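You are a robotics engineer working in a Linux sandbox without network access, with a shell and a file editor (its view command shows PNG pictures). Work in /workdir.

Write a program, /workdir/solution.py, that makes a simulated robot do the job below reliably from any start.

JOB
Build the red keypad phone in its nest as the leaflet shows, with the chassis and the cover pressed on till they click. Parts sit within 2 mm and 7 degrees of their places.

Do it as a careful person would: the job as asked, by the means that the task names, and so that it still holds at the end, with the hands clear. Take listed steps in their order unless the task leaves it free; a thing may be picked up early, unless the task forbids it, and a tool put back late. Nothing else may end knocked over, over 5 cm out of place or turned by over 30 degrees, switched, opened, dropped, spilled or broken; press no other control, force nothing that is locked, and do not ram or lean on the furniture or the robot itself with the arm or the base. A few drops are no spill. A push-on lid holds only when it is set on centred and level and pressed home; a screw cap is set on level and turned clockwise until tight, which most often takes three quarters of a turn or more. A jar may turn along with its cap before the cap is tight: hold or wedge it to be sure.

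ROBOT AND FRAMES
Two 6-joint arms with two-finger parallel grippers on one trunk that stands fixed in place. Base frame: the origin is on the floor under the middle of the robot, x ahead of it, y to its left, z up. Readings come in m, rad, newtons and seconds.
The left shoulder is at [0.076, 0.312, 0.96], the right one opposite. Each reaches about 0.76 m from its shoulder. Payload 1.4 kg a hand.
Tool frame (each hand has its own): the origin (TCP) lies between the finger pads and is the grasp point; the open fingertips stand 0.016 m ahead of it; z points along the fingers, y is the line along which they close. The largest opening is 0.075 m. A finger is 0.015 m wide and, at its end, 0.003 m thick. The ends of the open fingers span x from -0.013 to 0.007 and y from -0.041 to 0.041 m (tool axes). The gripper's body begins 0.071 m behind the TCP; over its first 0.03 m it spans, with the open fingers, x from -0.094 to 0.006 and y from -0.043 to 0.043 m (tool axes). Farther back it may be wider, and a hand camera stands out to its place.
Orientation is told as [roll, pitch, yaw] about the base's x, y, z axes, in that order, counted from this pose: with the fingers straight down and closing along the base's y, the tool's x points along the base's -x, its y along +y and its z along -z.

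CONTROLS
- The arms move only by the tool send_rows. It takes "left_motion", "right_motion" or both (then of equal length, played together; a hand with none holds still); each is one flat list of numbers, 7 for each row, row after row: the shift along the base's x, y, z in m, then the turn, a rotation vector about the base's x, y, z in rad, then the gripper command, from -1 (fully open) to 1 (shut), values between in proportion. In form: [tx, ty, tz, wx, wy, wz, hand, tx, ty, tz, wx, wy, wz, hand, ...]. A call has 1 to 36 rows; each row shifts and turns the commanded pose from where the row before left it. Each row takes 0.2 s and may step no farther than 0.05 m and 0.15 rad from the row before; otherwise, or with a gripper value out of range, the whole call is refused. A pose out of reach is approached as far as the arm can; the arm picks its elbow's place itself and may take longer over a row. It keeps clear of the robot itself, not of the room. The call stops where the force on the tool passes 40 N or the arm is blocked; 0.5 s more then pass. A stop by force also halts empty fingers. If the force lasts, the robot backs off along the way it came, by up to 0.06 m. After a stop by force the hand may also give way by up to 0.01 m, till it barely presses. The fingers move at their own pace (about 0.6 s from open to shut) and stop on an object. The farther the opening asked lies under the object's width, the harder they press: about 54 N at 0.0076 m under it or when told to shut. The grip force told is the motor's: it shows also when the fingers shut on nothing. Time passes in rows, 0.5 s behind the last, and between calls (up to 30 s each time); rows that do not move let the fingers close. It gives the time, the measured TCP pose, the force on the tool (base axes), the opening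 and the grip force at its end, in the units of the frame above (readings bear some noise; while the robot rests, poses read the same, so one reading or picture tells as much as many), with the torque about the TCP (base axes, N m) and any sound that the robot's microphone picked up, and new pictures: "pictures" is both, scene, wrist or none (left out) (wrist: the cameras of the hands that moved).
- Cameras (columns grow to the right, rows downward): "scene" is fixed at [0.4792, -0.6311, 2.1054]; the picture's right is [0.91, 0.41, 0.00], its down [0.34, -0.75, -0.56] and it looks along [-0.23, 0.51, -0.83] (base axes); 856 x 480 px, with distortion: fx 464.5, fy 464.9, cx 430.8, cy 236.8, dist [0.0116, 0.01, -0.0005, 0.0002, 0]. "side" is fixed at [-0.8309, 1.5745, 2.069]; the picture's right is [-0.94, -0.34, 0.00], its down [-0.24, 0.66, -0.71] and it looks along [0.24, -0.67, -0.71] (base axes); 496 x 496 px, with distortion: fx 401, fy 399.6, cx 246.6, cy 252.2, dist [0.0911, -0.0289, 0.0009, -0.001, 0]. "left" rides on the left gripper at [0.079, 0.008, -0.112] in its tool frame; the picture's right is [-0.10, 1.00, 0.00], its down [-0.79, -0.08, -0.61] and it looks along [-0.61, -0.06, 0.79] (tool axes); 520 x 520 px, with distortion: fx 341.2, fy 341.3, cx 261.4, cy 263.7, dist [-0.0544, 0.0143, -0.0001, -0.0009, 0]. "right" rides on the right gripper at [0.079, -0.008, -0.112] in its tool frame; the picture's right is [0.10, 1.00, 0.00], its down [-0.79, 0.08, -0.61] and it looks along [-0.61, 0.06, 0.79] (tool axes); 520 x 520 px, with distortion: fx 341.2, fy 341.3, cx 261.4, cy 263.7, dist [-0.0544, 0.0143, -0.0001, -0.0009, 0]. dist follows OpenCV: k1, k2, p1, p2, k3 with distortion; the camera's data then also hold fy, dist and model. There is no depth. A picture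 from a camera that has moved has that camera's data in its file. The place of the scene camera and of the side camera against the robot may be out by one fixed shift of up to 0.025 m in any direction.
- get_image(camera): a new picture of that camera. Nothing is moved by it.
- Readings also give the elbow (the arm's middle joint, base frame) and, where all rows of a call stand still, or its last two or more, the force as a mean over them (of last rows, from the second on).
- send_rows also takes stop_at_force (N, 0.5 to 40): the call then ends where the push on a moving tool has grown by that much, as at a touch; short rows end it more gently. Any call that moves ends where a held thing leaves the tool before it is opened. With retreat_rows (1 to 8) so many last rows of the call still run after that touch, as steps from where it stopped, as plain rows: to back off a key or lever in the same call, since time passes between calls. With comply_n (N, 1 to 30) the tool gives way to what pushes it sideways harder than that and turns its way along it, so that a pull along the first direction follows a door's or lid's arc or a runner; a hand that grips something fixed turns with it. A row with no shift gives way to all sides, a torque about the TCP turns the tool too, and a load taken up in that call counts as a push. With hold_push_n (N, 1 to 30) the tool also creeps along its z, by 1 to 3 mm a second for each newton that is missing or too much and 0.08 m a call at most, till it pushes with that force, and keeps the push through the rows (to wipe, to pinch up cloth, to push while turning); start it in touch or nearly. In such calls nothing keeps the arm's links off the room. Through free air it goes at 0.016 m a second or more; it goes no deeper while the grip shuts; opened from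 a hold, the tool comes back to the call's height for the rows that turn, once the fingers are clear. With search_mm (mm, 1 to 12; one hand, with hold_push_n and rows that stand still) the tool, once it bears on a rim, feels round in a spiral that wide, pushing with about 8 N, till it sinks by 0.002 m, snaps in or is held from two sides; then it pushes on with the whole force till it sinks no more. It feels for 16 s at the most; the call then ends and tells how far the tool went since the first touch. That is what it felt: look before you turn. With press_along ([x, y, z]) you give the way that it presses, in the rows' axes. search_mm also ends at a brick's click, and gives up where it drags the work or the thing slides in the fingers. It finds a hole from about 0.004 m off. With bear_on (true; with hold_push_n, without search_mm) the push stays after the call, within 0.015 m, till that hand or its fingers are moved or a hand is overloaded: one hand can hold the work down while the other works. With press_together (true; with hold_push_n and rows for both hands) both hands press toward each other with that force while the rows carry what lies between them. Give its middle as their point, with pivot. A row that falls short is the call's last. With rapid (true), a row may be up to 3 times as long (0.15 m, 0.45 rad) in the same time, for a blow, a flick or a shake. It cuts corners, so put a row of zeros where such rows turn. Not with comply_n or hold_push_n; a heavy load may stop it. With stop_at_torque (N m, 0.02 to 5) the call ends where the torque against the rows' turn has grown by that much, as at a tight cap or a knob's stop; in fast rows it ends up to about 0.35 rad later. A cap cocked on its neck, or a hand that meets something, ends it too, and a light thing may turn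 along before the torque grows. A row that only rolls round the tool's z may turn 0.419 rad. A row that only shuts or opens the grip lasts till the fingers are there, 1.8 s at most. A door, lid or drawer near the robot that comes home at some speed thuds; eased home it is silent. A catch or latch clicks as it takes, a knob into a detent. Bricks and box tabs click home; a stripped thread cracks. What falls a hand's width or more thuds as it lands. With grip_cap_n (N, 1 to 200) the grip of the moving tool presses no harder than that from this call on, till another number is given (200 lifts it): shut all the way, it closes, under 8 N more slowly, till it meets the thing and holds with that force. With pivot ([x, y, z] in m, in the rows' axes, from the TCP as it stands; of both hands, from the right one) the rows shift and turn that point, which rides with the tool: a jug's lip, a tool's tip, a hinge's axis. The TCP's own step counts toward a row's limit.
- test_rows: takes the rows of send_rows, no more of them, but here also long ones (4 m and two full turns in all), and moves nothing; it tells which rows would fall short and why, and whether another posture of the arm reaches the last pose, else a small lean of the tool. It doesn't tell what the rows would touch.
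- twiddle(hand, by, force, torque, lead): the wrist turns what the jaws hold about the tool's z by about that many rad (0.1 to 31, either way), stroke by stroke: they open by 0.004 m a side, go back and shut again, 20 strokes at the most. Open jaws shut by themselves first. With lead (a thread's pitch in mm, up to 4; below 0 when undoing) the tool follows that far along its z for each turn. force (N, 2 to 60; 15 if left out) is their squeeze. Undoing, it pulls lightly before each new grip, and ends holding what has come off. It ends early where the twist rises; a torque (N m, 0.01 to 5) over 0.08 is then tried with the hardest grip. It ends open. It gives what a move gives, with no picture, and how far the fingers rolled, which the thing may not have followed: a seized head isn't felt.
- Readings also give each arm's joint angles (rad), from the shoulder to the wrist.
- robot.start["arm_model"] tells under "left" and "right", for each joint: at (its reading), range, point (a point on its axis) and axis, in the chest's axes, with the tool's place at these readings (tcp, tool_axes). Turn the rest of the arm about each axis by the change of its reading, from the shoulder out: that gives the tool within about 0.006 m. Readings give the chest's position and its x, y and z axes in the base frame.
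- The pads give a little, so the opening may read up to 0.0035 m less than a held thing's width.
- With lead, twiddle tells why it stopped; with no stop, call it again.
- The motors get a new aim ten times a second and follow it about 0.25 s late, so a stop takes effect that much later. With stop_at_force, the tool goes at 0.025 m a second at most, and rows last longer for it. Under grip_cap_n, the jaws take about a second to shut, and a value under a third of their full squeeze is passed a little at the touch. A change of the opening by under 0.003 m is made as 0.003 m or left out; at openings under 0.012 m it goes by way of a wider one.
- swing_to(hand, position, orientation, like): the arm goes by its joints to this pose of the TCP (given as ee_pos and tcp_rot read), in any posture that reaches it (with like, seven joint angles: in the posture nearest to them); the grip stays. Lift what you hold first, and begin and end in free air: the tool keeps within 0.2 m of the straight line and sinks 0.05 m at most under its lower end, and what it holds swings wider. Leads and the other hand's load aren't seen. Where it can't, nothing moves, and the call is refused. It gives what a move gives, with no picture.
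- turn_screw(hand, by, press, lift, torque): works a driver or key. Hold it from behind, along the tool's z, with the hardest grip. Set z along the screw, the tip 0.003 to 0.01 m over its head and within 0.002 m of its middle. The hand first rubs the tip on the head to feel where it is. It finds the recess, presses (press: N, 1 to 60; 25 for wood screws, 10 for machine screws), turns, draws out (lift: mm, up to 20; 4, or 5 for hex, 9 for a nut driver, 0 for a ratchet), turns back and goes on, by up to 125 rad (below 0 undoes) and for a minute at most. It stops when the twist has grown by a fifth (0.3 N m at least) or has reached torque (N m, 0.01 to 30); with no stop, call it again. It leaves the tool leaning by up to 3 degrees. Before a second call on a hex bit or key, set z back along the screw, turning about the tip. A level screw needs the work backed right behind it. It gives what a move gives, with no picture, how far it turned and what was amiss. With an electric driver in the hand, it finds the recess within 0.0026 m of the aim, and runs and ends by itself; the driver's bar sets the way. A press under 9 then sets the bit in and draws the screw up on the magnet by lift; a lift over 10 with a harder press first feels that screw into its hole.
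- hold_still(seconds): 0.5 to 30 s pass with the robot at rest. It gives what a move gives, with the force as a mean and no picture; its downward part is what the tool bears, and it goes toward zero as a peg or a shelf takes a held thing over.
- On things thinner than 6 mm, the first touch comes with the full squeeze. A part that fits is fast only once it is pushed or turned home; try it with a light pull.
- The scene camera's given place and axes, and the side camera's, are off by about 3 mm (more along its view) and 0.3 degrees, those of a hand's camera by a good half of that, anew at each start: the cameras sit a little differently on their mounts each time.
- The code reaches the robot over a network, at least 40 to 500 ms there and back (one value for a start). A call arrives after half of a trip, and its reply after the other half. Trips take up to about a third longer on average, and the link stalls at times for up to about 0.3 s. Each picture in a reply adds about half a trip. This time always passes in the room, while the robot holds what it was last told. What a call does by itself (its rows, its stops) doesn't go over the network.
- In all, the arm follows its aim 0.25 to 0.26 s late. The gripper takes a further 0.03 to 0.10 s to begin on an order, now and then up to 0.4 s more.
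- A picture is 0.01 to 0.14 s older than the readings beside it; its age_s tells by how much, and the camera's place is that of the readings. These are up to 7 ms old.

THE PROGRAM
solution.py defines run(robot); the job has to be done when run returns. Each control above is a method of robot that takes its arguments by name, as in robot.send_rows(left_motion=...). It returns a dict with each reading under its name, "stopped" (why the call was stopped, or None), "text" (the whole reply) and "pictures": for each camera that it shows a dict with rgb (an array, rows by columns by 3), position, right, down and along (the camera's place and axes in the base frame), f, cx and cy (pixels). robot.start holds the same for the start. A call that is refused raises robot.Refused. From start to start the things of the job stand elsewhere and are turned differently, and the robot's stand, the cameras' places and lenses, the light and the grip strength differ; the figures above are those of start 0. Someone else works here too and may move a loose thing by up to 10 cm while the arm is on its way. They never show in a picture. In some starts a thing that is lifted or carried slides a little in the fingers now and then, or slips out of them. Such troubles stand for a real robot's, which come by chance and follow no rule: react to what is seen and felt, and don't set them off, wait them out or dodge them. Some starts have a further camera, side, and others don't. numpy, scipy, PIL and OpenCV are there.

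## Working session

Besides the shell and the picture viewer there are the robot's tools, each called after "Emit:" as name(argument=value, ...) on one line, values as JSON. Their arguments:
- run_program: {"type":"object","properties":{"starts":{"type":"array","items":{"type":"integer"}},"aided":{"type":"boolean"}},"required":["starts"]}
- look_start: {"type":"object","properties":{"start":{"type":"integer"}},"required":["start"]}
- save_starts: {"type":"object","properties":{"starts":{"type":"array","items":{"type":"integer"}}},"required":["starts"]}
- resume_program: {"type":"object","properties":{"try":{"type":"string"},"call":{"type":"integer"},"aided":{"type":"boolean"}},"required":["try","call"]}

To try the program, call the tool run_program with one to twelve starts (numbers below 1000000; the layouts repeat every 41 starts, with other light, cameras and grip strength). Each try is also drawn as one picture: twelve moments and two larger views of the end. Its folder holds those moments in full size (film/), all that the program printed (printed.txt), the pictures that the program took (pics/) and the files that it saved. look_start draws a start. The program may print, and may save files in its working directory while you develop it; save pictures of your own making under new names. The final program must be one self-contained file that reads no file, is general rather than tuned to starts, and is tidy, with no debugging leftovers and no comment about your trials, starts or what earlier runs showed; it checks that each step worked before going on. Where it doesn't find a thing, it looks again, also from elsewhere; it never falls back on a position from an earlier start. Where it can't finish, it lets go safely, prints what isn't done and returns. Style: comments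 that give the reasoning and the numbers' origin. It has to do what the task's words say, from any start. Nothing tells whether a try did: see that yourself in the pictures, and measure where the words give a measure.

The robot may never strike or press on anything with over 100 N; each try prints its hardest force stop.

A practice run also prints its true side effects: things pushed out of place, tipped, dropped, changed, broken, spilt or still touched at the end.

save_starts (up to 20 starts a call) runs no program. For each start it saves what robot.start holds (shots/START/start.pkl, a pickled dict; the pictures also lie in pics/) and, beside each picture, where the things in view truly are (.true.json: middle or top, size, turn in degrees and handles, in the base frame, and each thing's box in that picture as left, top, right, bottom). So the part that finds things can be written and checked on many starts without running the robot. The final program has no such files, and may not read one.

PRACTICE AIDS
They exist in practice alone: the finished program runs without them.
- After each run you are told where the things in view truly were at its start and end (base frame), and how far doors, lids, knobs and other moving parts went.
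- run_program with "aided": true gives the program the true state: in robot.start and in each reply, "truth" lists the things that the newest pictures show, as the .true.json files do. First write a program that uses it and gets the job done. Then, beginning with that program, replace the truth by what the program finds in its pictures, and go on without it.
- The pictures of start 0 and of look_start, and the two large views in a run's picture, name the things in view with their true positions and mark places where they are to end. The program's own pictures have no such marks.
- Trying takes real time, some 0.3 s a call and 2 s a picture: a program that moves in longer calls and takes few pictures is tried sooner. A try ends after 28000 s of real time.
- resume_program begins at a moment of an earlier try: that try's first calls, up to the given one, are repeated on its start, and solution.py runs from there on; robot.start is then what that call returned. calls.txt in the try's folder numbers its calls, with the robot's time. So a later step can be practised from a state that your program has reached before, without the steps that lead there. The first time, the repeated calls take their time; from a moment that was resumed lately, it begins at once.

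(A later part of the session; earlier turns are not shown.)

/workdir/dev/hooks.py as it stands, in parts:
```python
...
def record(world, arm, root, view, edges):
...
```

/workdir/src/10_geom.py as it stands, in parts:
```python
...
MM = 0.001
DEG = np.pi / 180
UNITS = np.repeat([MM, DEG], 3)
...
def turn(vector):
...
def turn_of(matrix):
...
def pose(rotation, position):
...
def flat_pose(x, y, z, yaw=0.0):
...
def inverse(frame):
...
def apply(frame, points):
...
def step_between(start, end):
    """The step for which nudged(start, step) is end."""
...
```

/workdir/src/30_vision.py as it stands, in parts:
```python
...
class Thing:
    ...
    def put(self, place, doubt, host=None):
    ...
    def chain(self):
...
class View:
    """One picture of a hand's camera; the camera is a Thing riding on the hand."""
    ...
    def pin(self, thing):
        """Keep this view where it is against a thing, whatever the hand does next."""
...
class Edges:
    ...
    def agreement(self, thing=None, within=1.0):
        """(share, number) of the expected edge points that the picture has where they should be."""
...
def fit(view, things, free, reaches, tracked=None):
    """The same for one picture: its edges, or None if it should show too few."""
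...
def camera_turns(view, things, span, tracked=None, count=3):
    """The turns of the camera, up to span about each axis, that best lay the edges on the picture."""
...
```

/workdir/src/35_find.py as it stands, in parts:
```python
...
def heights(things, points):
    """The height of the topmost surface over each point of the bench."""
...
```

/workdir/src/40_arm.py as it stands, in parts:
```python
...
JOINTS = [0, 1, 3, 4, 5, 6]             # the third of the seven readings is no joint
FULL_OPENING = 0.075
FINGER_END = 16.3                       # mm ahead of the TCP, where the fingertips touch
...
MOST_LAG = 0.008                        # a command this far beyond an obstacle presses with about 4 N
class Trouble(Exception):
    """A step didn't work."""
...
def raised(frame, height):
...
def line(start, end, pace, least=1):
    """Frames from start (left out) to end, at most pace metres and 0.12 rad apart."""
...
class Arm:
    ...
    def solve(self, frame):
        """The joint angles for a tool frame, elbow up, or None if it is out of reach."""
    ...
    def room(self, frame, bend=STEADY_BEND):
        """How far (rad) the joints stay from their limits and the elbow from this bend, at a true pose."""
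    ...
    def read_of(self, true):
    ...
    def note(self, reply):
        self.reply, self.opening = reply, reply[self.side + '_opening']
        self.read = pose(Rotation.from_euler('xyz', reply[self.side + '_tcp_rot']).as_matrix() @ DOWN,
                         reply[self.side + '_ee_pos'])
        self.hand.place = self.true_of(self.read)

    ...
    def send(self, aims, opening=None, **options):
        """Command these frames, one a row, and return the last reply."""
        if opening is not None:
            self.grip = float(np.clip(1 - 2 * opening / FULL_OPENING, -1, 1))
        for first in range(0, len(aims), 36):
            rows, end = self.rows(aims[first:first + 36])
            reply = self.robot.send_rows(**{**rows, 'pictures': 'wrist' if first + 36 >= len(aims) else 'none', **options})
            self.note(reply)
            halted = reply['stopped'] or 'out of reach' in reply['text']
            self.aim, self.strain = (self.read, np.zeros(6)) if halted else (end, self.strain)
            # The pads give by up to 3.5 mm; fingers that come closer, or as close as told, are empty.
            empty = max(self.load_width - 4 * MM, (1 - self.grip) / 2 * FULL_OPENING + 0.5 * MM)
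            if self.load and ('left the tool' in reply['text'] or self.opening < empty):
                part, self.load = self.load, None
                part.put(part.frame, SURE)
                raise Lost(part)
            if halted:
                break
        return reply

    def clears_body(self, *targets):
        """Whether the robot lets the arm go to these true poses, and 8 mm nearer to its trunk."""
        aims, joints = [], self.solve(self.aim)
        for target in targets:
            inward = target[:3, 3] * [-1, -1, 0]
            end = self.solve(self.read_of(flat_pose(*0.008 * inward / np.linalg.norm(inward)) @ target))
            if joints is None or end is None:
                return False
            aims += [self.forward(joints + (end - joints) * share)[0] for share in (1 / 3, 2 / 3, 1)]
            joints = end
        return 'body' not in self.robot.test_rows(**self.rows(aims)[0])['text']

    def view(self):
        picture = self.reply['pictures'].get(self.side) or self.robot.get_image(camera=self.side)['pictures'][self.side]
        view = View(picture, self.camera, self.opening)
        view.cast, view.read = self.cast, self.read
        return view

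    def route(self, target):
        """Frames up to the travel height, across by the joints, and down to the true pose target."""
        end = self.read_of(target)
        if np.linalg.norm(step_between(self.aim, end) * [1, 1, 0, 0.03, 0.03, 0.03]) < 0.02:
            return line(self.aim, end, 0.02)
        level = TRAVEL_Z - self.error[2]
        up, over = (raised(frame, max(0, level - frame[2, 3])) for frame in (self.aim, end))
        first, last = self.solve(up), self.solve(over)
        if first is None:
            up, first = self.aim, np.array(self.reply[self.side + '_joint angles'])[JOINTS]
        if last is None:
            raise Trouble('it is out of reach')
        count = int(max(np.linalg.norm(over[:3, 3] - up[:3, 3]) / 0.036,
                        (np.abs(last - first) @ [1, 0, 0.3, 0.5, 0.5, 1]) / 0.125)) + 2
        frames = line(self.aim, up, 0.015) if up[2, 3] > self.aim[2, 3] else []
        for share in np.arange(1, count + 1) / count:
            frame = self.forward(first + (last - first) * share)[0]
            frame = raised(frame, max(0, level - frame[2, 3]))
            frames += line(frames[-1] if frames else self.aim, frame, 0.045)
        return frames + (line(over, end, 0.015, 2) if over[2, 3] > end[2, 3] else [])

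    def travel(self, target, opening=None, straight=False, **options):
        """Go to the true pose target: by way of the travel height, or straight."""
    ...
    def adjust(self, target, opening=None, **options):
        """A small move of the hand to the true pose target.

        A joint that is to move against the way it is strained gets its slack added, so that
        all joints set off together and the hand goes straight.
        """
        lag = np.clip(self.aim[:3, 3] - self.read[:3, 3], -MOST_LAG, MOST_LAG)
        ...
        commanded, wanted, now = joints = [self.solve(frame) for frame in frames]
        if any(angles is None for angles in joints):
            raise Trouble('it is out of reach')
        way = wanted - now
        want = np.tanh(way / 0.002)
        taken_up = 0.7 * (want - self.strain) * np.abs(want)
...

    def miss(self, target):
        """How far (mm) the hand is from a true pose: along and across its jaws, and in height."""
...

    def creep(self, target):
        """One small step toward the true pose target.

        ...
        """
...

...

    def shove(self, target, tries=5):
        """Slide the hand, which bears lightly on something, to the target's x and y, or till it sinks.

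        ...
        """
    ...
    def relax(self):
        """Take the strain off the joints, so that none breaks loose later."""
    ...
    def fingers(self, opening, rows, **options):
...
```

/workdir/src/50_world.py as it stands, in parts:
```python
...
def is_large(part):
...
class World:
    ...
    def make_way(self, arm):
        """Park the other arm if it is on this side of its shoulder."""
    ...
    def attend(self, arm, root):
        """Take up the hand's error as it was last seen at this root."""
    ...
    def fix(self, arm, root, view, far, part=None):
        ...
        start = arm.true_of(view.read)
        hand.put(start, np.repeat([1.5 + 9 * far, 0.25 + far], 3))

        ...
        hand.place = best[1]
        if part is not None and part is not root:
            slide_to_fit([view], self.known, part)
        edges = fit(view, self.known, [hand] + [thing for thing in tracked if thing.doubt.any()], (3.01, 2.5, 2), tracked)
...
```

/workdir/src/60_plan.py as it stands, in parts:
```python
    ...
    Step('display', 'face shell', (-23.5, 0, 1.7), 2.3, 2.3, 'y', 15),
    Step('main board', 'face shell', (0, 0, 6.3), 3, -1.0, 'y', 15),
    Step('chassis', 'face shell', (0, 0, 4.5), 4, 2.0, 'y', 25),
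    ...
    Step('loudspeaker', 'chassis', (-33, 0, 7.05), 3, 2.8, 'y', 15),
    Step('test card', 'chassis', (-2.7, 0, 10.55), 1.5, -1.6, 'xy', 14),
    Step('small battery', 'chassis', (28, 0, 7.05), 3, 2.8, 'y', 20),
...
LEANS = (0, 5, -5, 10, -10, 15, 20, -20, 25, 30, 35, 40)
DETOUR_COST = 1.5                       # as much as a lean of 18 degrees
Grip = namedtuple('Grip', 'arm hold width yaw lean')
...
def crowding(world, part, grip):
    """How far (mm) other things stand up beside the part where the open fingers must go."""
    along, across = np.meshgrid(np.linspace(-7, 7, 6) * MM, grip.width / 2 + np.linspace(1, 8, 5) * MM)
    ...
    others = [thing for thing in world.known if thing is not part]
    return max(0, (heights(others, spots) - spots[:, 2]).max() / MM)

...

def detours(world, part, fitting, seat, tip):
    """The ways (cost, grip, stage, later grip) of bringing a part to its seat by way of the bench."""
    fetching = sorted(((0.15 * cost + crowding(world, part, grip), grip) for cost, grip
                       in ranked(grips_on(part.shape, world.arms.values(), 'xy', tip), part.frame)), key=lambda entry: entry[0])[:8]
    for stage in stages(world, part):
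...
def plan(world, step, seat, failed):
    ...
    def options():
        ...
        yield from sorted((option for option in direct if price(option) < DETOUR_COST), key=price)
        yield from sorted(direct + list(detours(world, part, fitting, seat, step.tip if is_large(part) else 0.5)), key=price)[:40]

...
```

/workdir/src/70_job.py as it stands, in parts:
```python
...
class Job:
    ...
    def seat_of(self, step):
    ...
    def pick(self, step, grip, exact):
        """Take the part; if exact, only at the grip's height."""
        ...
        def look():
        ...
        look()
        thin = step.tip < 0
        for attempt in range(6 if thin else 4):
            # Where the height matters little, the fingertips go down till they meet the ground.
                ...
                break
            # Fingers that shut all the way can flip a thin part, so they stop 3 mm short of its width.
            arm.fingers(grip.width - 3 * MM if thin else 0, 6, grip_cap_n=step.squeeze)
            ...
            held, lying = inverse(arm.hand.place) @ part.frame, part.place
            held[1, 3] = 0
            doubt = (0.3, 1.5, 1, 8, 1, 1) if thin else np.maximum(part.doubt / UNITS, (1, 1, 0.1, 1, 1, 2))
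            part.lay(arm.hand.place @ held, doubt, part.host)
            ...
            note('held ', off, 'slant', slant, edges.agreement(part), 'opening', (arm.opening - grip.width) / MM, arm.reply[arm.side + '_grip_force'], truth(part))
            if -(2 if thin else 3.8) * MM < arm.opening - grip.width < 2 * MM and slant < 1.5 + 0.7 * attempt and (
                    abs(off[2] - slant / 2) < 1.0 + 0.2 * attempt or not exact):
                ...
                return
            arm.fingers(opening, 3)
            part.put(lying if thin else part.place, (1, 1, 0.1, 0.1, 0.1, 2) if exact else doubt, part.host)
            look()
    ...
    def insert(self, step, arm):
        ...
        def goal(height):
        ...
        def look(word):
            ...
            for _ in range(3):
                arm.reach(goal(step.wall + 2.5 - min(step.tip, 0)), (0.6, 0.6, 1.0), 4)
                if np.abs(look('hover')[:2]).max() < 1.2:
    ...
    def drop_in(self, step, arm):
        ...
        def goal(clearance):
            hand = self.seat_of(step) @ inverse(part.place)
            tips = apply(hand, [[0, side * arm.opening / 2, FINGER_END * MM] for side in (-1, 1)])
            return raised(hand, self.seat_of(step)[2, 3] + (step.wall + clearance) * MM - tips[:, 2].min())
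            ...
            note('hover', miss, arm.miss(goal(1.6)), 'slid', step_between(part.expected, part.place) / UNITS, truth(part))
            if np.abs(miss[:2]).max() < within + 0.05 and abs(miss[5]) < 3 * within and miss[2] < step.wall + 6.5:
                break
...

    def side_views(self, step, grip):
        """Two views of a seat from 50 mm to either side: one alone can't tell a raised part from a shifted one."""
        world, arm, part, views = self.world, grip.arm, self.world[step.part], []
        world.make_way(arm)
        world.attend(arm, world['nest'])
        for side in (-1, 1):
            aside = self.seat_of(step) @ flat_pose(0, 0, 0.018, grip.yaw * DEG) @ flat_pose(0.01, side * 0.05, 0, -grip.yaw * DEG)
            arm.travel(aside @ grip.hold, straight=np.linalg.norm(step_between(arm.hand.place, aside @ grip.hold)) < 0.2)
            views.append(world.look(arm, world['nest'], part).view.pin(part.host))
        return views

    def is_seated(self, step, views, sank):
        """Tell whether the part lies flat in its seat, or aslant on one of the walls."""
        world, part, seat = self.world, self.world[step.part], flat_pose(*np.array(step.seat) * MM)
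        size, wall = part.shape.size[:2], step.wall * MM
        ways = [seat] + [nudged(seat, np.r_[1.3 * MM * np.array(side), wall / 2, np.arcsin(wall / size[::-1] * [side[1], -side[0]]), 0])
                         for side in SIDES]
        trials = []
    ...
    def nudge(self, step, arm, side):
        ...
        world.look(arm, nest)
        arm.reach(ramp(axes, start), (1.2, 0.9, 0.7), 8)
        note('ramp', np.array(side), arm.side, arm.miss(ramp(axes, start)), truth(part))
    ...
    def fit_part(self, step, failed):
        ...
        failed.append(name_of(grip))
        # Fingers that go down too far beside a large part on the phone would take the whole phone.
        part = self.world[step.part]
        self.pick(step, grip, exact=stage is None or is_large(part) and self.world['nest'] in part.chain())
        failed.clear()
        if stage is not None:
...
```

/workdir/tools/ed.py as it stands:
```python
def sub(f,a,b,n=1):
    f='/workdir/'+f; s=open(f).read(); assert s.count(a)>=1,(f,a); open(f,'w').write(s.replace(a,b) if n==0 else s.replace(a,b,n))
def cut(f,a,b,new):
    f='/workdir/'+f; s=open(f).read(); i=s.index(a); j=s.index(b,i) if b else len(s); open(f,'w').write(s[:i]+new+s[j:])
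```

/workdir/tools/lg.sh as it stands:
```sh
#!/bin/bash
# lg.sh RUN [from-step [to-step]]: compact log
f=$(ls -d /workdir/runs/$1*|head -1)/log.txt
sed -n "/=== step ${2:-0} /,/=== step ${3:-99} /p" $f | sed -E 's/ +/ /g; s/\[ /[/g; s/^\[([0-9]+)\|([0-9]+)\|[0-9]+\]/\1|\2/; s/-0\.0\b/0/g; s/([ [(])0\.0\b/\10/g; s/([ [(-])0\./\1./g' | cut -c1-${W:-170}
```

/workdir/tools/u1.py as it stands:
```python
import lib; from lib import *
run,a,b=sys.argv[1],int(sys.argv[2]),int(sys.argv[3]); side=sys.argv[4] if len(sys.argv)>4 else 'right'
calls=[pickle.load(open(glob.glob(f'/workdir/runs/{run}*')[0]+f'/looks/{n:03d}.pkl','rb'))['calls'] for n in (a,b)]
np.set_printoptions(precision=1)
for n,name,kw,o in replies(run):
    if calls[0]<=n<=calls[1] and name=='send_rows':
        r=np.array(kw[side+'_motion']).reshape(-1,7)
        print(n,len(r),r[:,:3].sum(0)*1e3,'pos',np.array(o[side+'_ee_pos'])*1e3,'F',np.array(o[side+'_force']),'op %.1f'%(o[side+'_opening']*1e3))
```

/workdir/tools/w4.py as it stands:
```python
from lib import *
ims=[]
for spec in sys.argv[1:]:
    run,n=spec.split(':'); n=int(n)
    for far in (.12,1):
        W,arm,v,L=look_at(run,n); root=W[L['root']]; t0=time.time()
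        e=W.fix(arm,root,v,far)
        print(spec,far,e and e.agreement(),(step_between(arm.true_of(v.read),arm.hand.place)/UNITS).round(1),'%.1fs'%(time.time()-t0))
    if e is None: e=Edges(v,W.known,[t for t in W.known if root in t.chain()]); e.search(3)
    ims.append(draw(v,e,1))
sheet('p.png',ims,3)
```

Emit:
run_program(starts=[48], aided=true)

```text
start 48: the program ran to its end; ended at 346 s after 224 calls; force stops 0; side effects: none; picture: runs/039_start48/film.png
truly, at the start (base frame, m): face shell middle [0.28, 0.222, 0.755], turned -78.0 degrees; earpiece middle [0.496, 0.313, 0.752], turned -78.0 degrees; display middle [0.431, 0.299, 0.752], turned -78.0 degrees; keypad middle [0.449, 0.217, 0.752], turned -78.0 degrees; main board middle [0.364, 0.241, 0.751], turned -78.0 degrees; camera middle [0.606, -0.177, 0.753], turned -98.0 degrees; torch lamp middle [0.6, -0.221, 0.753], turned -98.0 degrees; loudspeaker middle [0.521, -0.291, 0.753], turned -98.0 degrees; vibration motor middle [0.594, -0.264, 0.753], turned -98.0 degrees; small battery middle [0.537, -0.178, 0.753], turned -98.0 degrees; aerial middle [0.528, -0.239, 0.753], turned -98.0 degrees; test card middle [0.587, -0.308, 0.75], turned -98.0 degrees; chassis middle [0.296, -0.01, 0.746], turned -63.0 degrees; battery cover middle [0.403, -0.215, 0.747], turned -115.0 degrees; blue parts mat middle [0.385, 0.246, 0.745], turned -78.0 degrees; thumb nut middle [0.319, 0.444, 0.747], turned -90.0 degrees
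truly, at the end (base frame, m): face shell middle [0.28, 0.222, 0.755], turned -78.0 degrees; earpiece middle [0.496, 0.313, 0.752], turned -78.0 degrees; display middle [0.431, 0.299, 0.752], turned -78.0 degrees; keypad middle [0.449, 0.217, 0.752], turned -78.0 degrees; main board middle [0.364, 0.241, 0.751], turned -78.0 degrees; camera middle [0.606, -0.177, 0.753], turned -98.0 degrees; torch lamp middle [0.6, -0.221, 0.753], turned -98.0 degrees; loudspeaker middle [0.521, -0.291, 0.753], turned -98.0 degrees; vibration motor middle [0.594, -0.264, 0.753], turned -98.0 degrees; small battery middle [0.537, -0.178, 0.753], turned -98.0 degrees; aerial middle [0.528, -0.239, 0.753], turned -98.0 degrees; test card middle [0.587, -0.308, 0.75], turned -98.0 degrees; chassis middle [0.296, -0.01, 0.746], turned -63.0 degrees; battery cover middle [0.403, -0.215, 0.747], turned -115.0 degrees; thumb nut middle [0.319, 0.444, 0.747], turned -90.0 degrees; thumb nut middle [0.319, 0.502, 0.747], turned -90.0 degrees
12 0.006 z [5.2 6.1 6.1 6.1 6.1 6.9 6.9 4.9 6.6 6.7 6.7 6.7 6.7] sd [0.2 0.2 0.6]
12 -0.006 z [3.4 5.1 5.1 5.1 5.5 5.5 5.5 5.5 5.5 5.5 5.4 5.5 5.5] sd [0.2 0.1 0.1]
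4 0.006 z [ 8.6  8.6 11.5 11.5 10.1 10.1 10.2 12.5 10.5 10.5 10.5 10.5 10.5] sd [0.3 0.1 0.7]
4 -0.006 z [5.9 5.9 5.9 5.9 5.9 5.8 5.8 5.8 5.8 6.1 6.1 6.1 6.1] sd [0.1 0.1 0.1]
12cap 0.006 z [ 8.1  9.7  9.7 10.9 10.9 11.6 11.6  9.8  9.8 10.1 10.1 12.6  9.1] sd [0.5 0.3 1.0]
12cap -0.006 z [4.6 3.2 5.8 5.6 5.6 4.3 5.9 4.3 5.5 4.1 4.1 6.2 6.2] sd [0.4 0.2 0.8]
4cap 0.006 z [ 8.7 12.2  9.6 11.0 11.9 10.6 11.9 12.0 12.0 12.0 12.0 12.0 12.0] sd [0.1 0.1 0.5]
4cap -0.006 z [7.5 3.9 3.3 2.0 6.6 3.8 6.3 5.2 5.2 5.2 5.2 5.2 5.2] sd [0.5 0.3 1.2]
12 0.006 z [4.0 3.7 4.0 6.0 5.8 4.2 4.1 6.1 4.7 4.7 4.8 5.6 4.2] sd [0.3 0.3 0.7]
12 -0.006 z [ 0.3  0.6  0.4  0.4  0.3  0.3  0.3  0.2  0.2  0.1 -1.2  0.4  0.2] sd [0.2 0.2 0.4]
4 0.006 z [1.6 3.7 5.9 4.7 4.7 6.7 5.2 4.6 4.9 7.2 2.7 6.3 5.2] sd [0.5 0.5 1.2]
4 -0.006 z [-0.4 -0.4 -0.9  0.2  0.3 -1.3 -1.3  0.4 -1.1 -1.2 -1.8 -1.8  0.0] sd [0.2 0.3 0.8]
12cap 0.006 z [2.4 4.1 6.5 3.3 6.4 5.4 5.4 3.0 4.0 4.5 6.8 4.5 6.4] sd [0.4 0.4 1.3]
12cap -0.006 z [ 2.0  0.2  0.2  0.3 -2.9 -1.8 -1.7 -0.7 -0.7  0.7 -0.7 -1.4 -1.4] sd [0.4 0.3 1.0]
4cap 0.006 z [5.2 5.3 5.3 3.4 5.4 5.4 5.4 5.4 5.3 5.4 5.3 3.8 5.3] sd [0.2 0.3 0.7]
4cap -0.006 z [ 2.0 -0.3 -0.3 -0.4 -0.4 -0.4 -0.4 -0.5 -0.5 -0.5 -0.5 -0.5 -0.6] sd [0.1 0.0 0.1]
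```

```bash
cd /workdir && tools/lg.sh 038_start48 12 13 | grep hover | cut -c1-150; python tools/u1.py 038_start48 194 199 | cut -c1-90 | head -40
```

```text
553|193 hover [-.4 -2.1 2.4 2.7 -1.1 -1.1] [2.9 .8 .4] slid [-.1 -.9 0 4.1 .1 -1.2] T[432 14 24 y-89 t3]
568|194 hover [.3 1.3 1.7 -.5 .7 2.1] [-1.4 -.5 -.2] slid [.1 -.1 0 3.5 .6 .9] T[435 13 23 y-88 t4]
571|195 hover [1.6 -.2 1.7 -1.5 .1 -1.4] [-.3 -1.6 -.2] slid [0 -.4 0 2.5 .5 -.9] T[434 12 23 y-89 t4]
584|196 hover [.5 1.1 1.9 1.1 .1 1.9] [-.8 -.6 -.1] slid [.1 -.1 0 3.4 .6 .8] T[435 13 24 y-88 t2]
588|197 hover [-.7 -.8 2.5 .4 -.8 -1.0] [.9 1.0 .6] slid [-.1 -.2 0 3.9 -.1 -.9] T[433 14 24 y-89 t3]
592|198 hover [-.3 -1.4 1.8 2.7 -.2 -1.0] [2.2 .5 -.4] slid [-.1 -.9 0 6.3 .3 -1.6] T[433 14 24 y-88 t3]
598|199 hover [-1.0 -.1 2.0 -2.9 .1 .8] [-.8 .9 .2] slid [0 -.1 0 3.6 .2 -.9] T[434 15 23 y-87 t6]
616|200 hover [.8 -.4 1.8 -.5 .1 1.1] [.3 -.8 -.1] slid [.1 -.3 0 3.3 .4 .2] T[434 13 24 y-88 t4]
629|201 hover [1.2 .3 2.0 .3 0 -.9] [-.2 -1.1 .1] slid [0 -.2 0 3.6 .5 -.8] T[434 12 24 y-89 t3]
631|202 hover [.7 .9 2.7 .6 .4 .4] [-.8 -.9 .7] slid [.1 -.1 0 3.8 .8 .4] T[435 13 25 y-89 t3]
635|203 hover [.6 .8 1.9 0 .2 .6] [-.8 -.6 -.1] slid [.1 -.1 0 3.7 .9 .6] T[435 13 24 y-89 t3]
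638|204 hover [-.3 .2 2.6 -.1 -.7 -1.7] [-.3 .6 .7] slid [-.1 -.2 0 3.7 .1 -1.2] T[434 14 24 y-90 t4]
569 1 [-0.6  0.2  0.1] pos [432.9  15.9 783.6] F [-0.9 -1.1  0.8] op 14.3
570 1 [0.  0.6 0.1] pos [432.7  17.2 783.8] F [2.2 1.7 1.9] op 14.3
572 1 [-0.1  0.6  0.1] pos [432.7  17.1 783.6] F [1.6 1.6 2. ] op 14.3
573 1 [-0.1  0.7  0.1] pos [432.4  17.4 783.9] F [1.4 1.  1.6] op 14.3
574 1 [0.  0.6 0. ] pos [432.3  17.4 783.8] F [1.  1.1 1.1] op 14.3
575 1 [0.  0.6 0.1] pos [432.3  17.4 783.7] F [1.2 0.9 1.1] op 14.3
576 1 [0.  0.6 0.1] pos [432.   17.3 783.8] F [-0.3 -0.7  0.7] op 14.3
577 1 [0.1 0.6 0.1] pos [432.   17.5 783.8] F [-0.7 -1.6  0.6] op 14.3
578 1 [0.1 0.5 0.1] pos [432.2  17.7 784.1] F [-1.1 -2.3  0.5] op 14.3
579 1 [ 0.1  0.4 -0.1] pos [433.1  18.6 783.7] F [1.4 0.9 2. ] op 14.3
580 1 [-0.3  0.1  0.1] pos [433.   18.6 783.7] F [2.2 0.9 1.6] op 14.3
581 1 [-0.3  0.1  0.1] pos [432.8  18.9 783.5] F [ 1.3 -0.9  0.6] op 14.3
582 1 [-0.2  0.   0.2] pos [434.1  17.1 783.4] F [-4.9 -2.7  1. ] op 14.3
583 1 [-0.7  0.7  0.2] pos [432.7  19.1 783.9] F [1.  0.  0.5] op 14.3
585 1 [-0.3  0.2  0. ] pos [431.5  19.  783.6] F [-1.8 -2.1  0.3] op 14.3
586 1 [0.2 0.3 0.2] pos [431.1  19.4 783.7] F [-4.9 -5.5  1.4] op 14.3
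587 1 [0.3 0.1 0.1] pos [431.5  19.6 784.6] F [ 2.7  2.2 -0.7] op 14.3
589 1 [ 0.4 -0.4 -0.3] pos [431.7  19.3 784.4] F [-1.4 -1.4  0.3] op 14.3
590 1 [ 0.3 -0.2 -0.2] pos [431.7  19.  784.2] F [-0.4  0.   0.5] op 14.3
591 1 [ 0.3 -0.1 -0.1] pos [432.1  18.9 783.6] F [1.1 0.4 1.7] op 14.3
593 2 [ 2.2 -0.4  0.4] pos [433.6  18.2 783.7] F [-6.6 -6.1  0.8] op 14.3
594 1 [0.3 0.1 0.1] pos [433.5  18.6 783.8] F [-3.  -1.8  0.3] op 14.3
595 1 [0.3 0.  0.1] pos [433.5  18.7 783.9] F [-1.6 -1.1 -0.6] op 14.3
596 1 [ 0.3 -0.1  0. ] pos [433.5  18.7 783.9] F [-2.1 -1.   0.6] op 14.3
597 1 [ 0.3 -0.1  0. ] pos [434.   18.3 783.6] F [-3.2 -3.   0.5] op 14.3
```

```bash
cd /workdir && cat > /tmp/e.py <<'E'
from ed import *
# arm
cut('src/40_arm.py','    def creep(','    def shove(','''    def creep(self, target, opening=None):
        """One small step toward the true pose target.

        Each new aim leaves the soft arm some 0.5 mm off at random. Correcting that in full would
        only add to it, so a step makes up for less than half of the miss, and for 1.5 mm at most.
        """
        shift, swing = 0.4 * (target - self.hand.place)[:3, 3], 0.4 * turn_of(target[:3, :3] @ self.hand.place[:3, :3].T)
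        shift[:2] /= max(1, np.linalg.norm(shift[:2]) / (1.5 * MM))
        lag = np.clip((self.aim - self.read)[:3, 3] + shift, -MOST_LAG, MOST_LAG)
        self.send([pose(turn(swing) @ self.aim[:3, :3], self.read[:3, 3] + lag)], opening, pictures='none')

    def reach(self, target, within, tries=12):
        """Move until the readings put the hand within so many mm of the target."""
        for number in range(tries):
            if np.linalg.norm(step_between(self.hand.place, target) / UNITS) > (5 if number else 2.5):
                self.adjust(target, pictures='none')
            else:
                self.creep(target)
            if (np.abs(self.miss(target)) < within).all():
                break

    def settle(self, target, opening, within, least):
        """The same in at least so many steps, with the fingers working by 3 mm at about this opening.

        Moving fingers shake the joints loose, and the hand then sinks or rises by up to 3 mm to
        where it is in balance. So that is done now, and not when they close on a part.
        """
        for number in range(1, 30):
            self.creep(target, opening + 3.2 * MM * (self.opening < opening + 1.6 * MM))
            if number >= least and (np.abs(self.miss(target)) < within).all():
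                break

''')
sub('src/40_arm.py','''            if halted:
                break
''','''            if halted:
                # The arm was still moving then, so the picture and the readings don't agree.
                self.reply = {**reply, 'pictures': {}}
                break
''')
sub('src/40_arm.py','''        picture = self.reply['pictures'].get(self.side) or self.robot.get_image(camera=self.side)['pictures'][self.side]
        view = View(picture, self.camera, self.opening)
''','''        if self.side not in self.reply['pictures']:
            self.fingers(None, 1)
        picture = self.reply['pictures'].get(self.side) or self.robot.get_image(camera=self.side)['pictures'][self.side]
        view = View(picture, self.camera, self.opening)
''')
sub('src/40_arm.py','''        if any(angles is None for angles in joints):
            raise Trouble('it is out of reach')
''','''        if any(angles is None for angles in joints):
            return self.send(line(self.aim, self.read_of(target), 0.01, 2), opening, **options)
''')
sub('src/40_arm.py',"aims, joints = [], self.solve(self.aim)\n","aims, joints = [], self.joints\n")
sub('src/40_arm.py',"if joints is None or end is None:","if end is None:")
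sub('src/40_arm.py',"up, first = self.aim, np.array(self.reply[self.side + '_joint angles'])[JOINTS]","up, first = self.aim, self.joints")
sub('src/40_arm.py','''        self.reply, self.opening = reply, reply[self.side + '_opening']
''','''        self.reply, self.opening = reply, reply[self.side + '_opening']
        self.joints = np.array(reply[self.side + '_joint angles'])[JOINTS]
''')
# fix escalation
cut('src/50_world.py','        hand.put(start, np.repeat([1.5','        if part is not None and part is not root:\n            slide','''
        def attempts():
            """Ever wider searches (far, turn of the camera), as long as the best fit is a poor one."""
            yield far, np.zeros(3)
            for wide, enough in [(far, 0.6 if far < 0.1 else 0.8)] + [(1, 0.55)] * int(far < 0.7):
                if share < enough:
                    hand.place = start
                    yield from ((wide, swing) for swing in camera_turns(view, self.known, (4 + 4 * wide) * DEG, ground, 2))

        merit, share, place, doubt = 30, 0, None, None
        for wide, swing in attempts():
            hand.put(start, np.repeat([1.5 + 9 * wide, 0.25 + wide], 3))
            hand.place = start @ lens @ pose(turn(swing), np.zeros(3)) @ inverse(lens)
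            edges = fit(view, self.known, [hand], (9, 6, 4, 3), ground)
            agreed, count = edges.agreement() if edges else (0, 0)
            # A freer hand fits a little better in any case, so it has to fit clearly better.
            if count / (1.25 if wide > far else 1) > merit:
                merit, share, place, doubt = count / (1.25 if wide > far else 1), agreed, hand.place, hand.doubt
        if share < 0.4:
            hand.place = start
            record(self, arm, root, view, None)
            return None
        hand.place, hand.doubt = place, doubt
''')
# plan
sub('src/60_plan.py',"(0, 0, 6.3), 3, -1.0,","(0, 0, 6.3), 3, -1.6,")
sub('src/60_plan.py',"1.5, -1.6, 'xy', 14)","1.5, -2.5, 'xy', 14)")
sub('src/60_plan.py',"step.tip if is_large(part) else 0.5))","1.8))")
sub('src/60_plan.py',"detours(world, part, fitting, seat, 1.8))","detours(world, part, fitting, seat))")
sub('src/60_plan.py','def detours(world, part, fitting, seat, tip):','def detours(world, part, fitting, seat):')
sub('src/60_plan.py',"world.arms.values(), 'xy', tip), part.frame))","world.arms.values(), 'xy', FETCH_TIP), part.frame))")
sub('src/60_plan.py',"0.15 * cost + crowding(world, part, grip), grip","0.15 * cost + max(0, crowding(world, part, grip)), grip")
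sub('src/60_plan.py',"    return max(0, (heights(others, spots) - spots[:, 2]).max() / MM)","    return (heights(others, spots) - spots[:, 2]).max() / MM")
sub('src/60_plan.py','''"""How far (mm) other things stand up beside the part where the open fingers must go."""''','''"""How high (mm) over the part's underside the ground is where the open fingers must go."""''')
sub('src/60_plan.py',"DETOUR_COST = 1.5 ","FETCH_TIP = 1.8                         # mm, as tip above, for a grip that only brings a part to the bench\nDETOUR_COST = 1.5 ")
# job
sub('src/70_job.py','''        # Fingers that go down too far beside a large part on the phone would take the whole phone.
        part = self.world[step.part]
        self.pick(step, grip, exact=stage is None or is_large(part) and self.world['nest'] in part.chain())
''','''        # Fingers that go down too far beside a part on a riser or on the phone would take that along.
        part = self.world[step.part]
        self.pick(step, grip, exact=stage is None or crowding(self.world, part, grip) < -1.5)
''')
cut('src/70_job.py','        thin = step.tip < 0\n','            # Fingers that shut all the way','''        thin, narrow = step.tip < 0, min(grip.width + 5 * MM, FULL_OPENING - 3.3 * MM)
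        for attempt in range(6):
            if exact:
                arm.reach(part.frame @ grip.hold, (2, 1.2, 2))
                for least in (5, 2, 2):
                    arm.settle(part.frame @ grip.hold, narrow, (1.2, 1.0, 0.7), least)
                    look()
                    if (np.abs(arm.miss(part.frame @ grip.hold)) < (2.2, 2, 1.3)).all():
                        break
                if (np.abs(arm.miss(part.frame @ grip.hold)) > 4).any():
                    break
            else:
                # Where the ground is near, the fingertips simply go down till they meet it.
                for _ in range(3):
                    arm.reach(raised(part.frame @ grip.hold, -(2.5 + attempt) * MM), (1.2, 1.4, 0.5), 6)
                    arm.relax()
                    look()
                    if np.abs(arm.miss(part.frame @ grip.hold)[:2]).max() < 2.2:
                        break
''')
cut('src/70_job.py','            if -(2 if thin else 3.8)','                held[1, 3] = 0\n                part.put(held','''            # Too high, the fingers hold too little of it; too low, they stand on the walls of its seat.
            low = min(-1.0, step.tip + 0.6) < off[2] - slant / 2 < (1.6 - min(0, step.tip + 1.6)) + 0.1 * attempt
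            if -(2 if thin else 3.8) * MM < arm.opening - grip.width < 2 * MM and slant < 2.2 + 0.5 * attempt and (low or not exact):
''')
sub('src/70_job.py',"            low = min(","            level = min(")
sub('src/70_job.py',"and (low or not exact)","and (level or not exact)")
sub('src/70_job.py','''            arm.fingers(opening, 3)
            part.put(lying''','''            arm.fingers(narrow if exact else opening, 3)
            part.put(lying''')
sub('src/70_job.py',"(0.6, 0.6, 1.0), 4)","(0.5, 0.5, 1.0), 20)")
sub('src/70_job.py',"tips = apply(hand, [[0, side * arm.opening / 2, FINGER_END * MM] for side in (-1, 1)])","tips = apply(hand, [[x * 6 * MM, y * arm.opening / 2, FINGER_END * MM] for x in (-1, 1) for y in (-1, 1)])")
sub('src/70_job.py',"and miss[2] < step.wall + 6.5:","and arm.miss(goal(1.6))[2] < 2:")
sub('src/70_job.py',"(1.2, 0.9, 0.7), 8)","(1.2, 0.9, 0.7), 20)")
cut('src/70_job.py','    def side_views(','    def is_seated(','''    def side_views(self, step, grip):
        """Two views of a seat, 0.1 m apart: one alone can't tell a raised part from a shifted one."""
        world, arm, part, views = self.world, grip.arm, self.world[step.part], []

        def aside(offset):
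            return self.seat_of(step) @ flat_pose(0, 0, 0.018, grip.yaw * DEG) @ flat_pose(0.01, offset, 0, -grip.yaw * DEG) @ grip.hold

        offsets = [0] + [offset for offset in np.linspace(-0.08, 0.08, 17) if arm.room(aside(offset)) > 0.01]
        low, high = min(offsets), max(offsets)
        world.make_way(arm)
        world.attend(arm, world['nest'])
        for offset in (max(low, min(-0.05, high - 0.1)), min(high, max(0.05, low + 0.1))):
            arm.travel(aside(offset), straight=np.linalg.norm(step_between(arm.hand.place, aside(offset))) < 0.2)
            views.append(world.look(arm, world['nest'], part).view.pin(part.host))
        return views

''')
E
PYTHONPATH=tools python /tmp/e.py && python tools/w4.py 038_start43:102 038_start49:62 038_start48:20 038_start48:91 038_start48:30 | cut -c1-150 && sed -n '/def fix/,$p' src/50_world.py; grep -n "self.note(start)" -B3 -A3 src/40_arm.py
```

```text
038_start43:102 0.12 (np.float64(0.5343796748809233), 279) [-14.7 -12.9 -12.    0.2  -1.2  -0. ] 7.2s
038_start43:102 1 (np.float64(0.7913518256808271), 388) [-11.2 -11.3 -19.    3.6  -2.6  -0. ] 7.5s
038_start49:62 0.12 (np.float64(0.5498986937470026), 353) [ 16.3 -13.4  10.5   1.7   4.7   1. ] 4.0s
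038_start49:62 1 (np.float64(0.5498986937470026), 353) [ 16.3 -13.4  10.5   1.7   4.7   1. ] 3.1s
038_start48:20 0.12 (np.float64(0.9289309084068672), 606) [-17.9 -17.   -5.1   2.1   0.3  -0.5] 3.1s
038_start48:20 1 (np.float64(0.9289309084068672), 606) [-17.9 -17.   -5.1   2.1   0.3  -0.5] 2.6s
038_start48:91 0.12 (np.float64(0.7093391022882136), 361) [  7.1 -13.8   8.6   0.    0.3  -0.2] 7.1s
038_start48:91 1 (np.float64(0.8923158480495982), 452) [  6.5 -13.9  12.5   1.6   1.6  -0.1] 4.4s
038_start48:30 0.12 (np.float64(0.8685607962552091), 479) [ 0.2  0.   0.4 -0.  -0.  -0.1] 0.7s
038_start48:30 1 (np.float64(0.8689916881886763), 479) [ 0.2 -0.   0.4 -0.  -0.1 -0.1] 0.7s
    def fix(self, arm, root, view, far, part=None):
        """Fit a view; far (0 to 1) tells how far the hand has come since its error was last seen."""
        hand, lens = arm.hand, arm.camera.place
        ground = [thing for thing in self.known if root in thing.chain()]
        tracked = ground + [thing for thing in self.known if hand in thing.chain()]
        if part is not root and part in ground:
            ground.remove(part)
        start = arm.true_of(view.read)

        def attempts():
            """Ever wider searches (far, turn of the camera), as long as the best fit is a poor one."""
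            yield far, np.zeros(3)
            for wide, enough in [(far, 0.6 if far < 0.1 else 0.8)] + [(1, 0.55)] * int(far < 0.7):
                if share < enough:
                    hand.place = start
                    yield from ((wide, swing) for swing in camera_turns(view, self.known, (4 + 4 * wide) * DEG, ground, 2))

        merit, share, place, doubt = 30, 0, None, None
        for wide, swing in attempts():
            hand.put(start, np.repeat([1.5 + 9 * wide, 0.25 + wide], 3))
            hand.place = start @ lens @ pose(turn(swing), np.zeros(3)) @ inverse(lens)
            edges = fit(view, self.known, [hand], (9, 6, 4, 3), ground)
            agreed, count = edges.agreement() if edges else (0, 0)
            # A freer hand fits a little better in any case, so it has to fit clearly better.
            if count / (1.25 if wide > far else 1) > merit:
                merit, share, place, doubt = count / (1.25 if wide > far else 1), agreed, hand.place, hand.doubt
        if share < 0.4:
            hand.place = start
            record(self, arm, root, view, None)
            return None
        hand.place, hand.doubt = place, doubt
        if part is not None and part is not root:
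            slide_to_fit([view], self.known, part)
        edges = fit(view, self.known, [hand] + [thing for thing in tracked if thing.doubt.any()], (3.01, 2.5, 2), tracked)
        record(self, arm, root, view, edges)
        return edges
66-        self.tool = chest @ pose(nearest_turn(np.array(model['tool_axes']).T), model['tcp'])
67-        self.hand = Thing(side + ' hand', None, np.eye(4))
68-        self.error = np.zeros(6)
69:        self.note(start)
70-        picture = start['pictures'][side]
71-        lens = pose(nearest_turn(np.c_[picture['right'], picture['down'], picture['along']]), picture['position'])
72-        self.camera = Thing(side + ' camera', None, inverse(self.read) @ lens, SURE, self.hand)
```

```bash
cd /workdir && ls && wc -l src/* dev/* && cat build.sh && cat dev/hooks.py dev/run1.py
```

```text
build.sh
dev
pics
runs
shots
solution.py
src
start0
tools
view
    63 src/10_geom.py
    87 src/20_shapes.py
    52 src/25_models.py
   325 src/30_vision.py
   151 src/35_find.py
   292 src/40_arm.py
   259 src/50_world.py
   142 src/60_plan.py
   360 src/70_job.py
    47 dev/exp1.py
    21 dev/exp10.py
    11 dev/exp11.py
    16 dev/exp12.py
    18 dev/exp2.py
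    18 dev/exp3.py
    14 dev/exp4.py
    27 dev/exp5.py
    15 dev/exp6.py
    31 dev/exp7.py
    33 dev/exp8.py
    19 dev/exp9.py
    63 dev/hooks.py
    13 dev/photo.py
    21 dev/photo2.py
    12 dev/run1.py
  2110 total
#!/bin/bash
# usage: build.sh "<python dict args>" [runner]
cd /workdir
{ cat src/[1-8]*.py; echo; echo "CONFIG = dict($1)"; cat dev/hooks.py; cat dev/${2:-run1}.py; } > solution.py
python -c "import ast;ast.parse(open('solution.py').read())"

# ---- dev hooks
import pickle, os, time, json, traceback
np.set_printoptions(precision=1, suppress=True, linewidth=220, floatmode='fixed')
DEV = dict(calls=0, looks=0, clock=0.0)
def note(*a):
    if a[0] in ('spot',) and not CONFIG.get('spots'): return
    with open('log.txt', 'a') as fh:
        print(f"[{DEV['calls']}|{DEV['looks']}|{DEV['clock']:.0f}]", *[f'{x:.2f}' if isinstance(x, (float, np.floating)) else (f'({x[0]:.2g} {x[1]})' if isinstance(x, tuple) else x) for x in a], file=fh)
def truth(part):
    t = DEV.get('truth', {}).get(part.name)
    return '' if not t else f"T[{t['centre'][0]*1000:.0f} {t['centre'][1]*1000:.0f} {t['foot_top_z'][0]*1000-740:.0f} y{t['yaw']:.0f} t{t.get('tilt', 0)}]"
class Spy:
    def __init__(s, robot): s.r = robot; s.start = robot.start; s.Refused = robot.Refused
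    def __getattr__(s, name):
        f = getattr(s.r, name)
        def call(**kw):
            s.n = vars(s).get('n', 0) + 1
            if s.n > CONFIG.get('most', 1200): raise RuntimeError('call budget')
            o = f(**kw); DEV['calls'] += 1; DEV['clock'] = o.get('clock') or DEV['clock']
            if o.get('truth') and o.get('pictures'): DEV['truth'] = {t['name']: t for t in o['truth']}
            extra = [l for l in o['text'].split('\n') if not l.startswith(('left_', 'right_', 'clock', 'chest', 'pictures', 'truth', 'taken')) and l.strip() != 'taken' and 'joints allow' not in l and 'stops so far' not in l and 'every row is in' not in l]
            if extra: note('   reply:', ' / '.join(extra)[:300])
            with open('replies.pkl', 'ab') as fh: pickle.dump((DEV['calls'], name, kw, {k: v for k, v in o.items() if k != 'pictures'}), fh)
            return o
        return call
def state_of(world):
    name = lambda t: t.name if t else None
    things = list(world.things.values()) + [t for a in world.arms.values() for t in (a.hand, a.camera)]
    return dict(things={t.name: {**{k: v for k, v in vars(t).items() if k not in ('shape', 'host')}, 'host': name(t.host)} for t in things},
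                known=[t.name for t in world.known], world={k: v for k, v in vars(world).items() if k not in ('arms', 'things', 'known')},
                arms={s: {k: (name(v) if k == 'load' else v) for k, v in vars(a).items() if k not in ('robot', 'hand', 'camera')} for s, a in world.arms.items()})
def load_state(world, st):
    things = {t.name: t for t in list(world.things.values()) + [t for a in world.arms.values() for t in (a.hand, a.camera)]}
    for n, d in st['things'].items(): vars(things[n]).update({**d, 'host': things.get(d['host'])})
    world.known = [things[n] for n in st['known']]; vars(world).update(st['world'])
    for s, d in st['arms'].items(): vars(world.arms[s]).update({**d, 'load': things.get(d.get('load'))})
def record(world, arm, root, view, edges):
    DEV['looks'] += 1
    os.makedirs('looks', exist_ok=True)
    st = state_of(world)
    for a in st['arms'].values(): a['reply'] = {k: v for k, v in a['reply'].items() if k != 'pictures'}
    e = None if edges is None else dict(u=view.pixels(edges.in_camera()), r=edges.misses(), w=edges.weight, t=edges.trust, owner=[edges.things[i].name for i in edges.owner])
    pic = dict(rgb=cv2.imencode('.png', view.rgb)[1], f=view.focal[0], fy=view.focal[1], cx=view.centre[0], cy=view.centre[1], dist=view.dist)
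    pickle.dump(dict(state=st, side=arm.side, root=root.name, pic=pic, opening=view.opening, read=view.read, edges=e, truth=DEV.get('truth'), calls=DEV['calls']), open(f"looks/{DEV['looks']:03d}.pkl", 'wb'))
    if edges is None or edges.agreement()[0] < 0.5: note('   weak look', root.name, edges and edges.agreement())
def checkpoint(world, index):
    pickle.dump(dict(state=state_of(world), dev=DEV, index=index), open(f'check{index}.pkl', 'wb'))
    note('=== step', index, STEPS[index].part if index < len(STEPS) else 'end')
def begin(robot):
    spy = Spy(robot)
    if CONFIG.get('resume'):
        folder, index = CONFIG['resume']
        spy.start = pickle.load(open(f'/workdir/runs/{folder}/start.pkl', 'rb'))
        if CONFIG.get('look'):
            ck = pickle.load(open(f"/workdir/runs/{folder}/looks/{CONFIG['look']:03d}.pkl", 'rb')); DEV.update(calls=ck['calls'], looks=CONFIG['look'], truth=ck['truth'] or {})
        else:
            ck = pickle.load(open(f'/workdir/runs/{folder}/check{index}.pkl', 'rb')); DEV.update(ck['dev'])
        job = Job(spy); load_state(job.world, ck['state'])
    else:
        job, index = Job(spy), None
    pickle.dump(spy.start, open('start.pkl', 'wb'))
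    return job, index
def run(robot):
    job, index = begin(robot)
    try:
        if index is None:
            job.world.survey(); index = 0
        for i in range(index, CONFIG.get('until', len(STEPS))):
            checkpoint(job.world, i)
            job.assemble(STEPS[i])
        checkpoint(job.world, i + 1)
        for arm in job.world.arms.values(): job.world.make_way(arm)
        print('done', DEV['calls'], DEV['looks'])
    except Exception: print(''.join(traceback.format_exc().splitlines(True)[-5:]))
```

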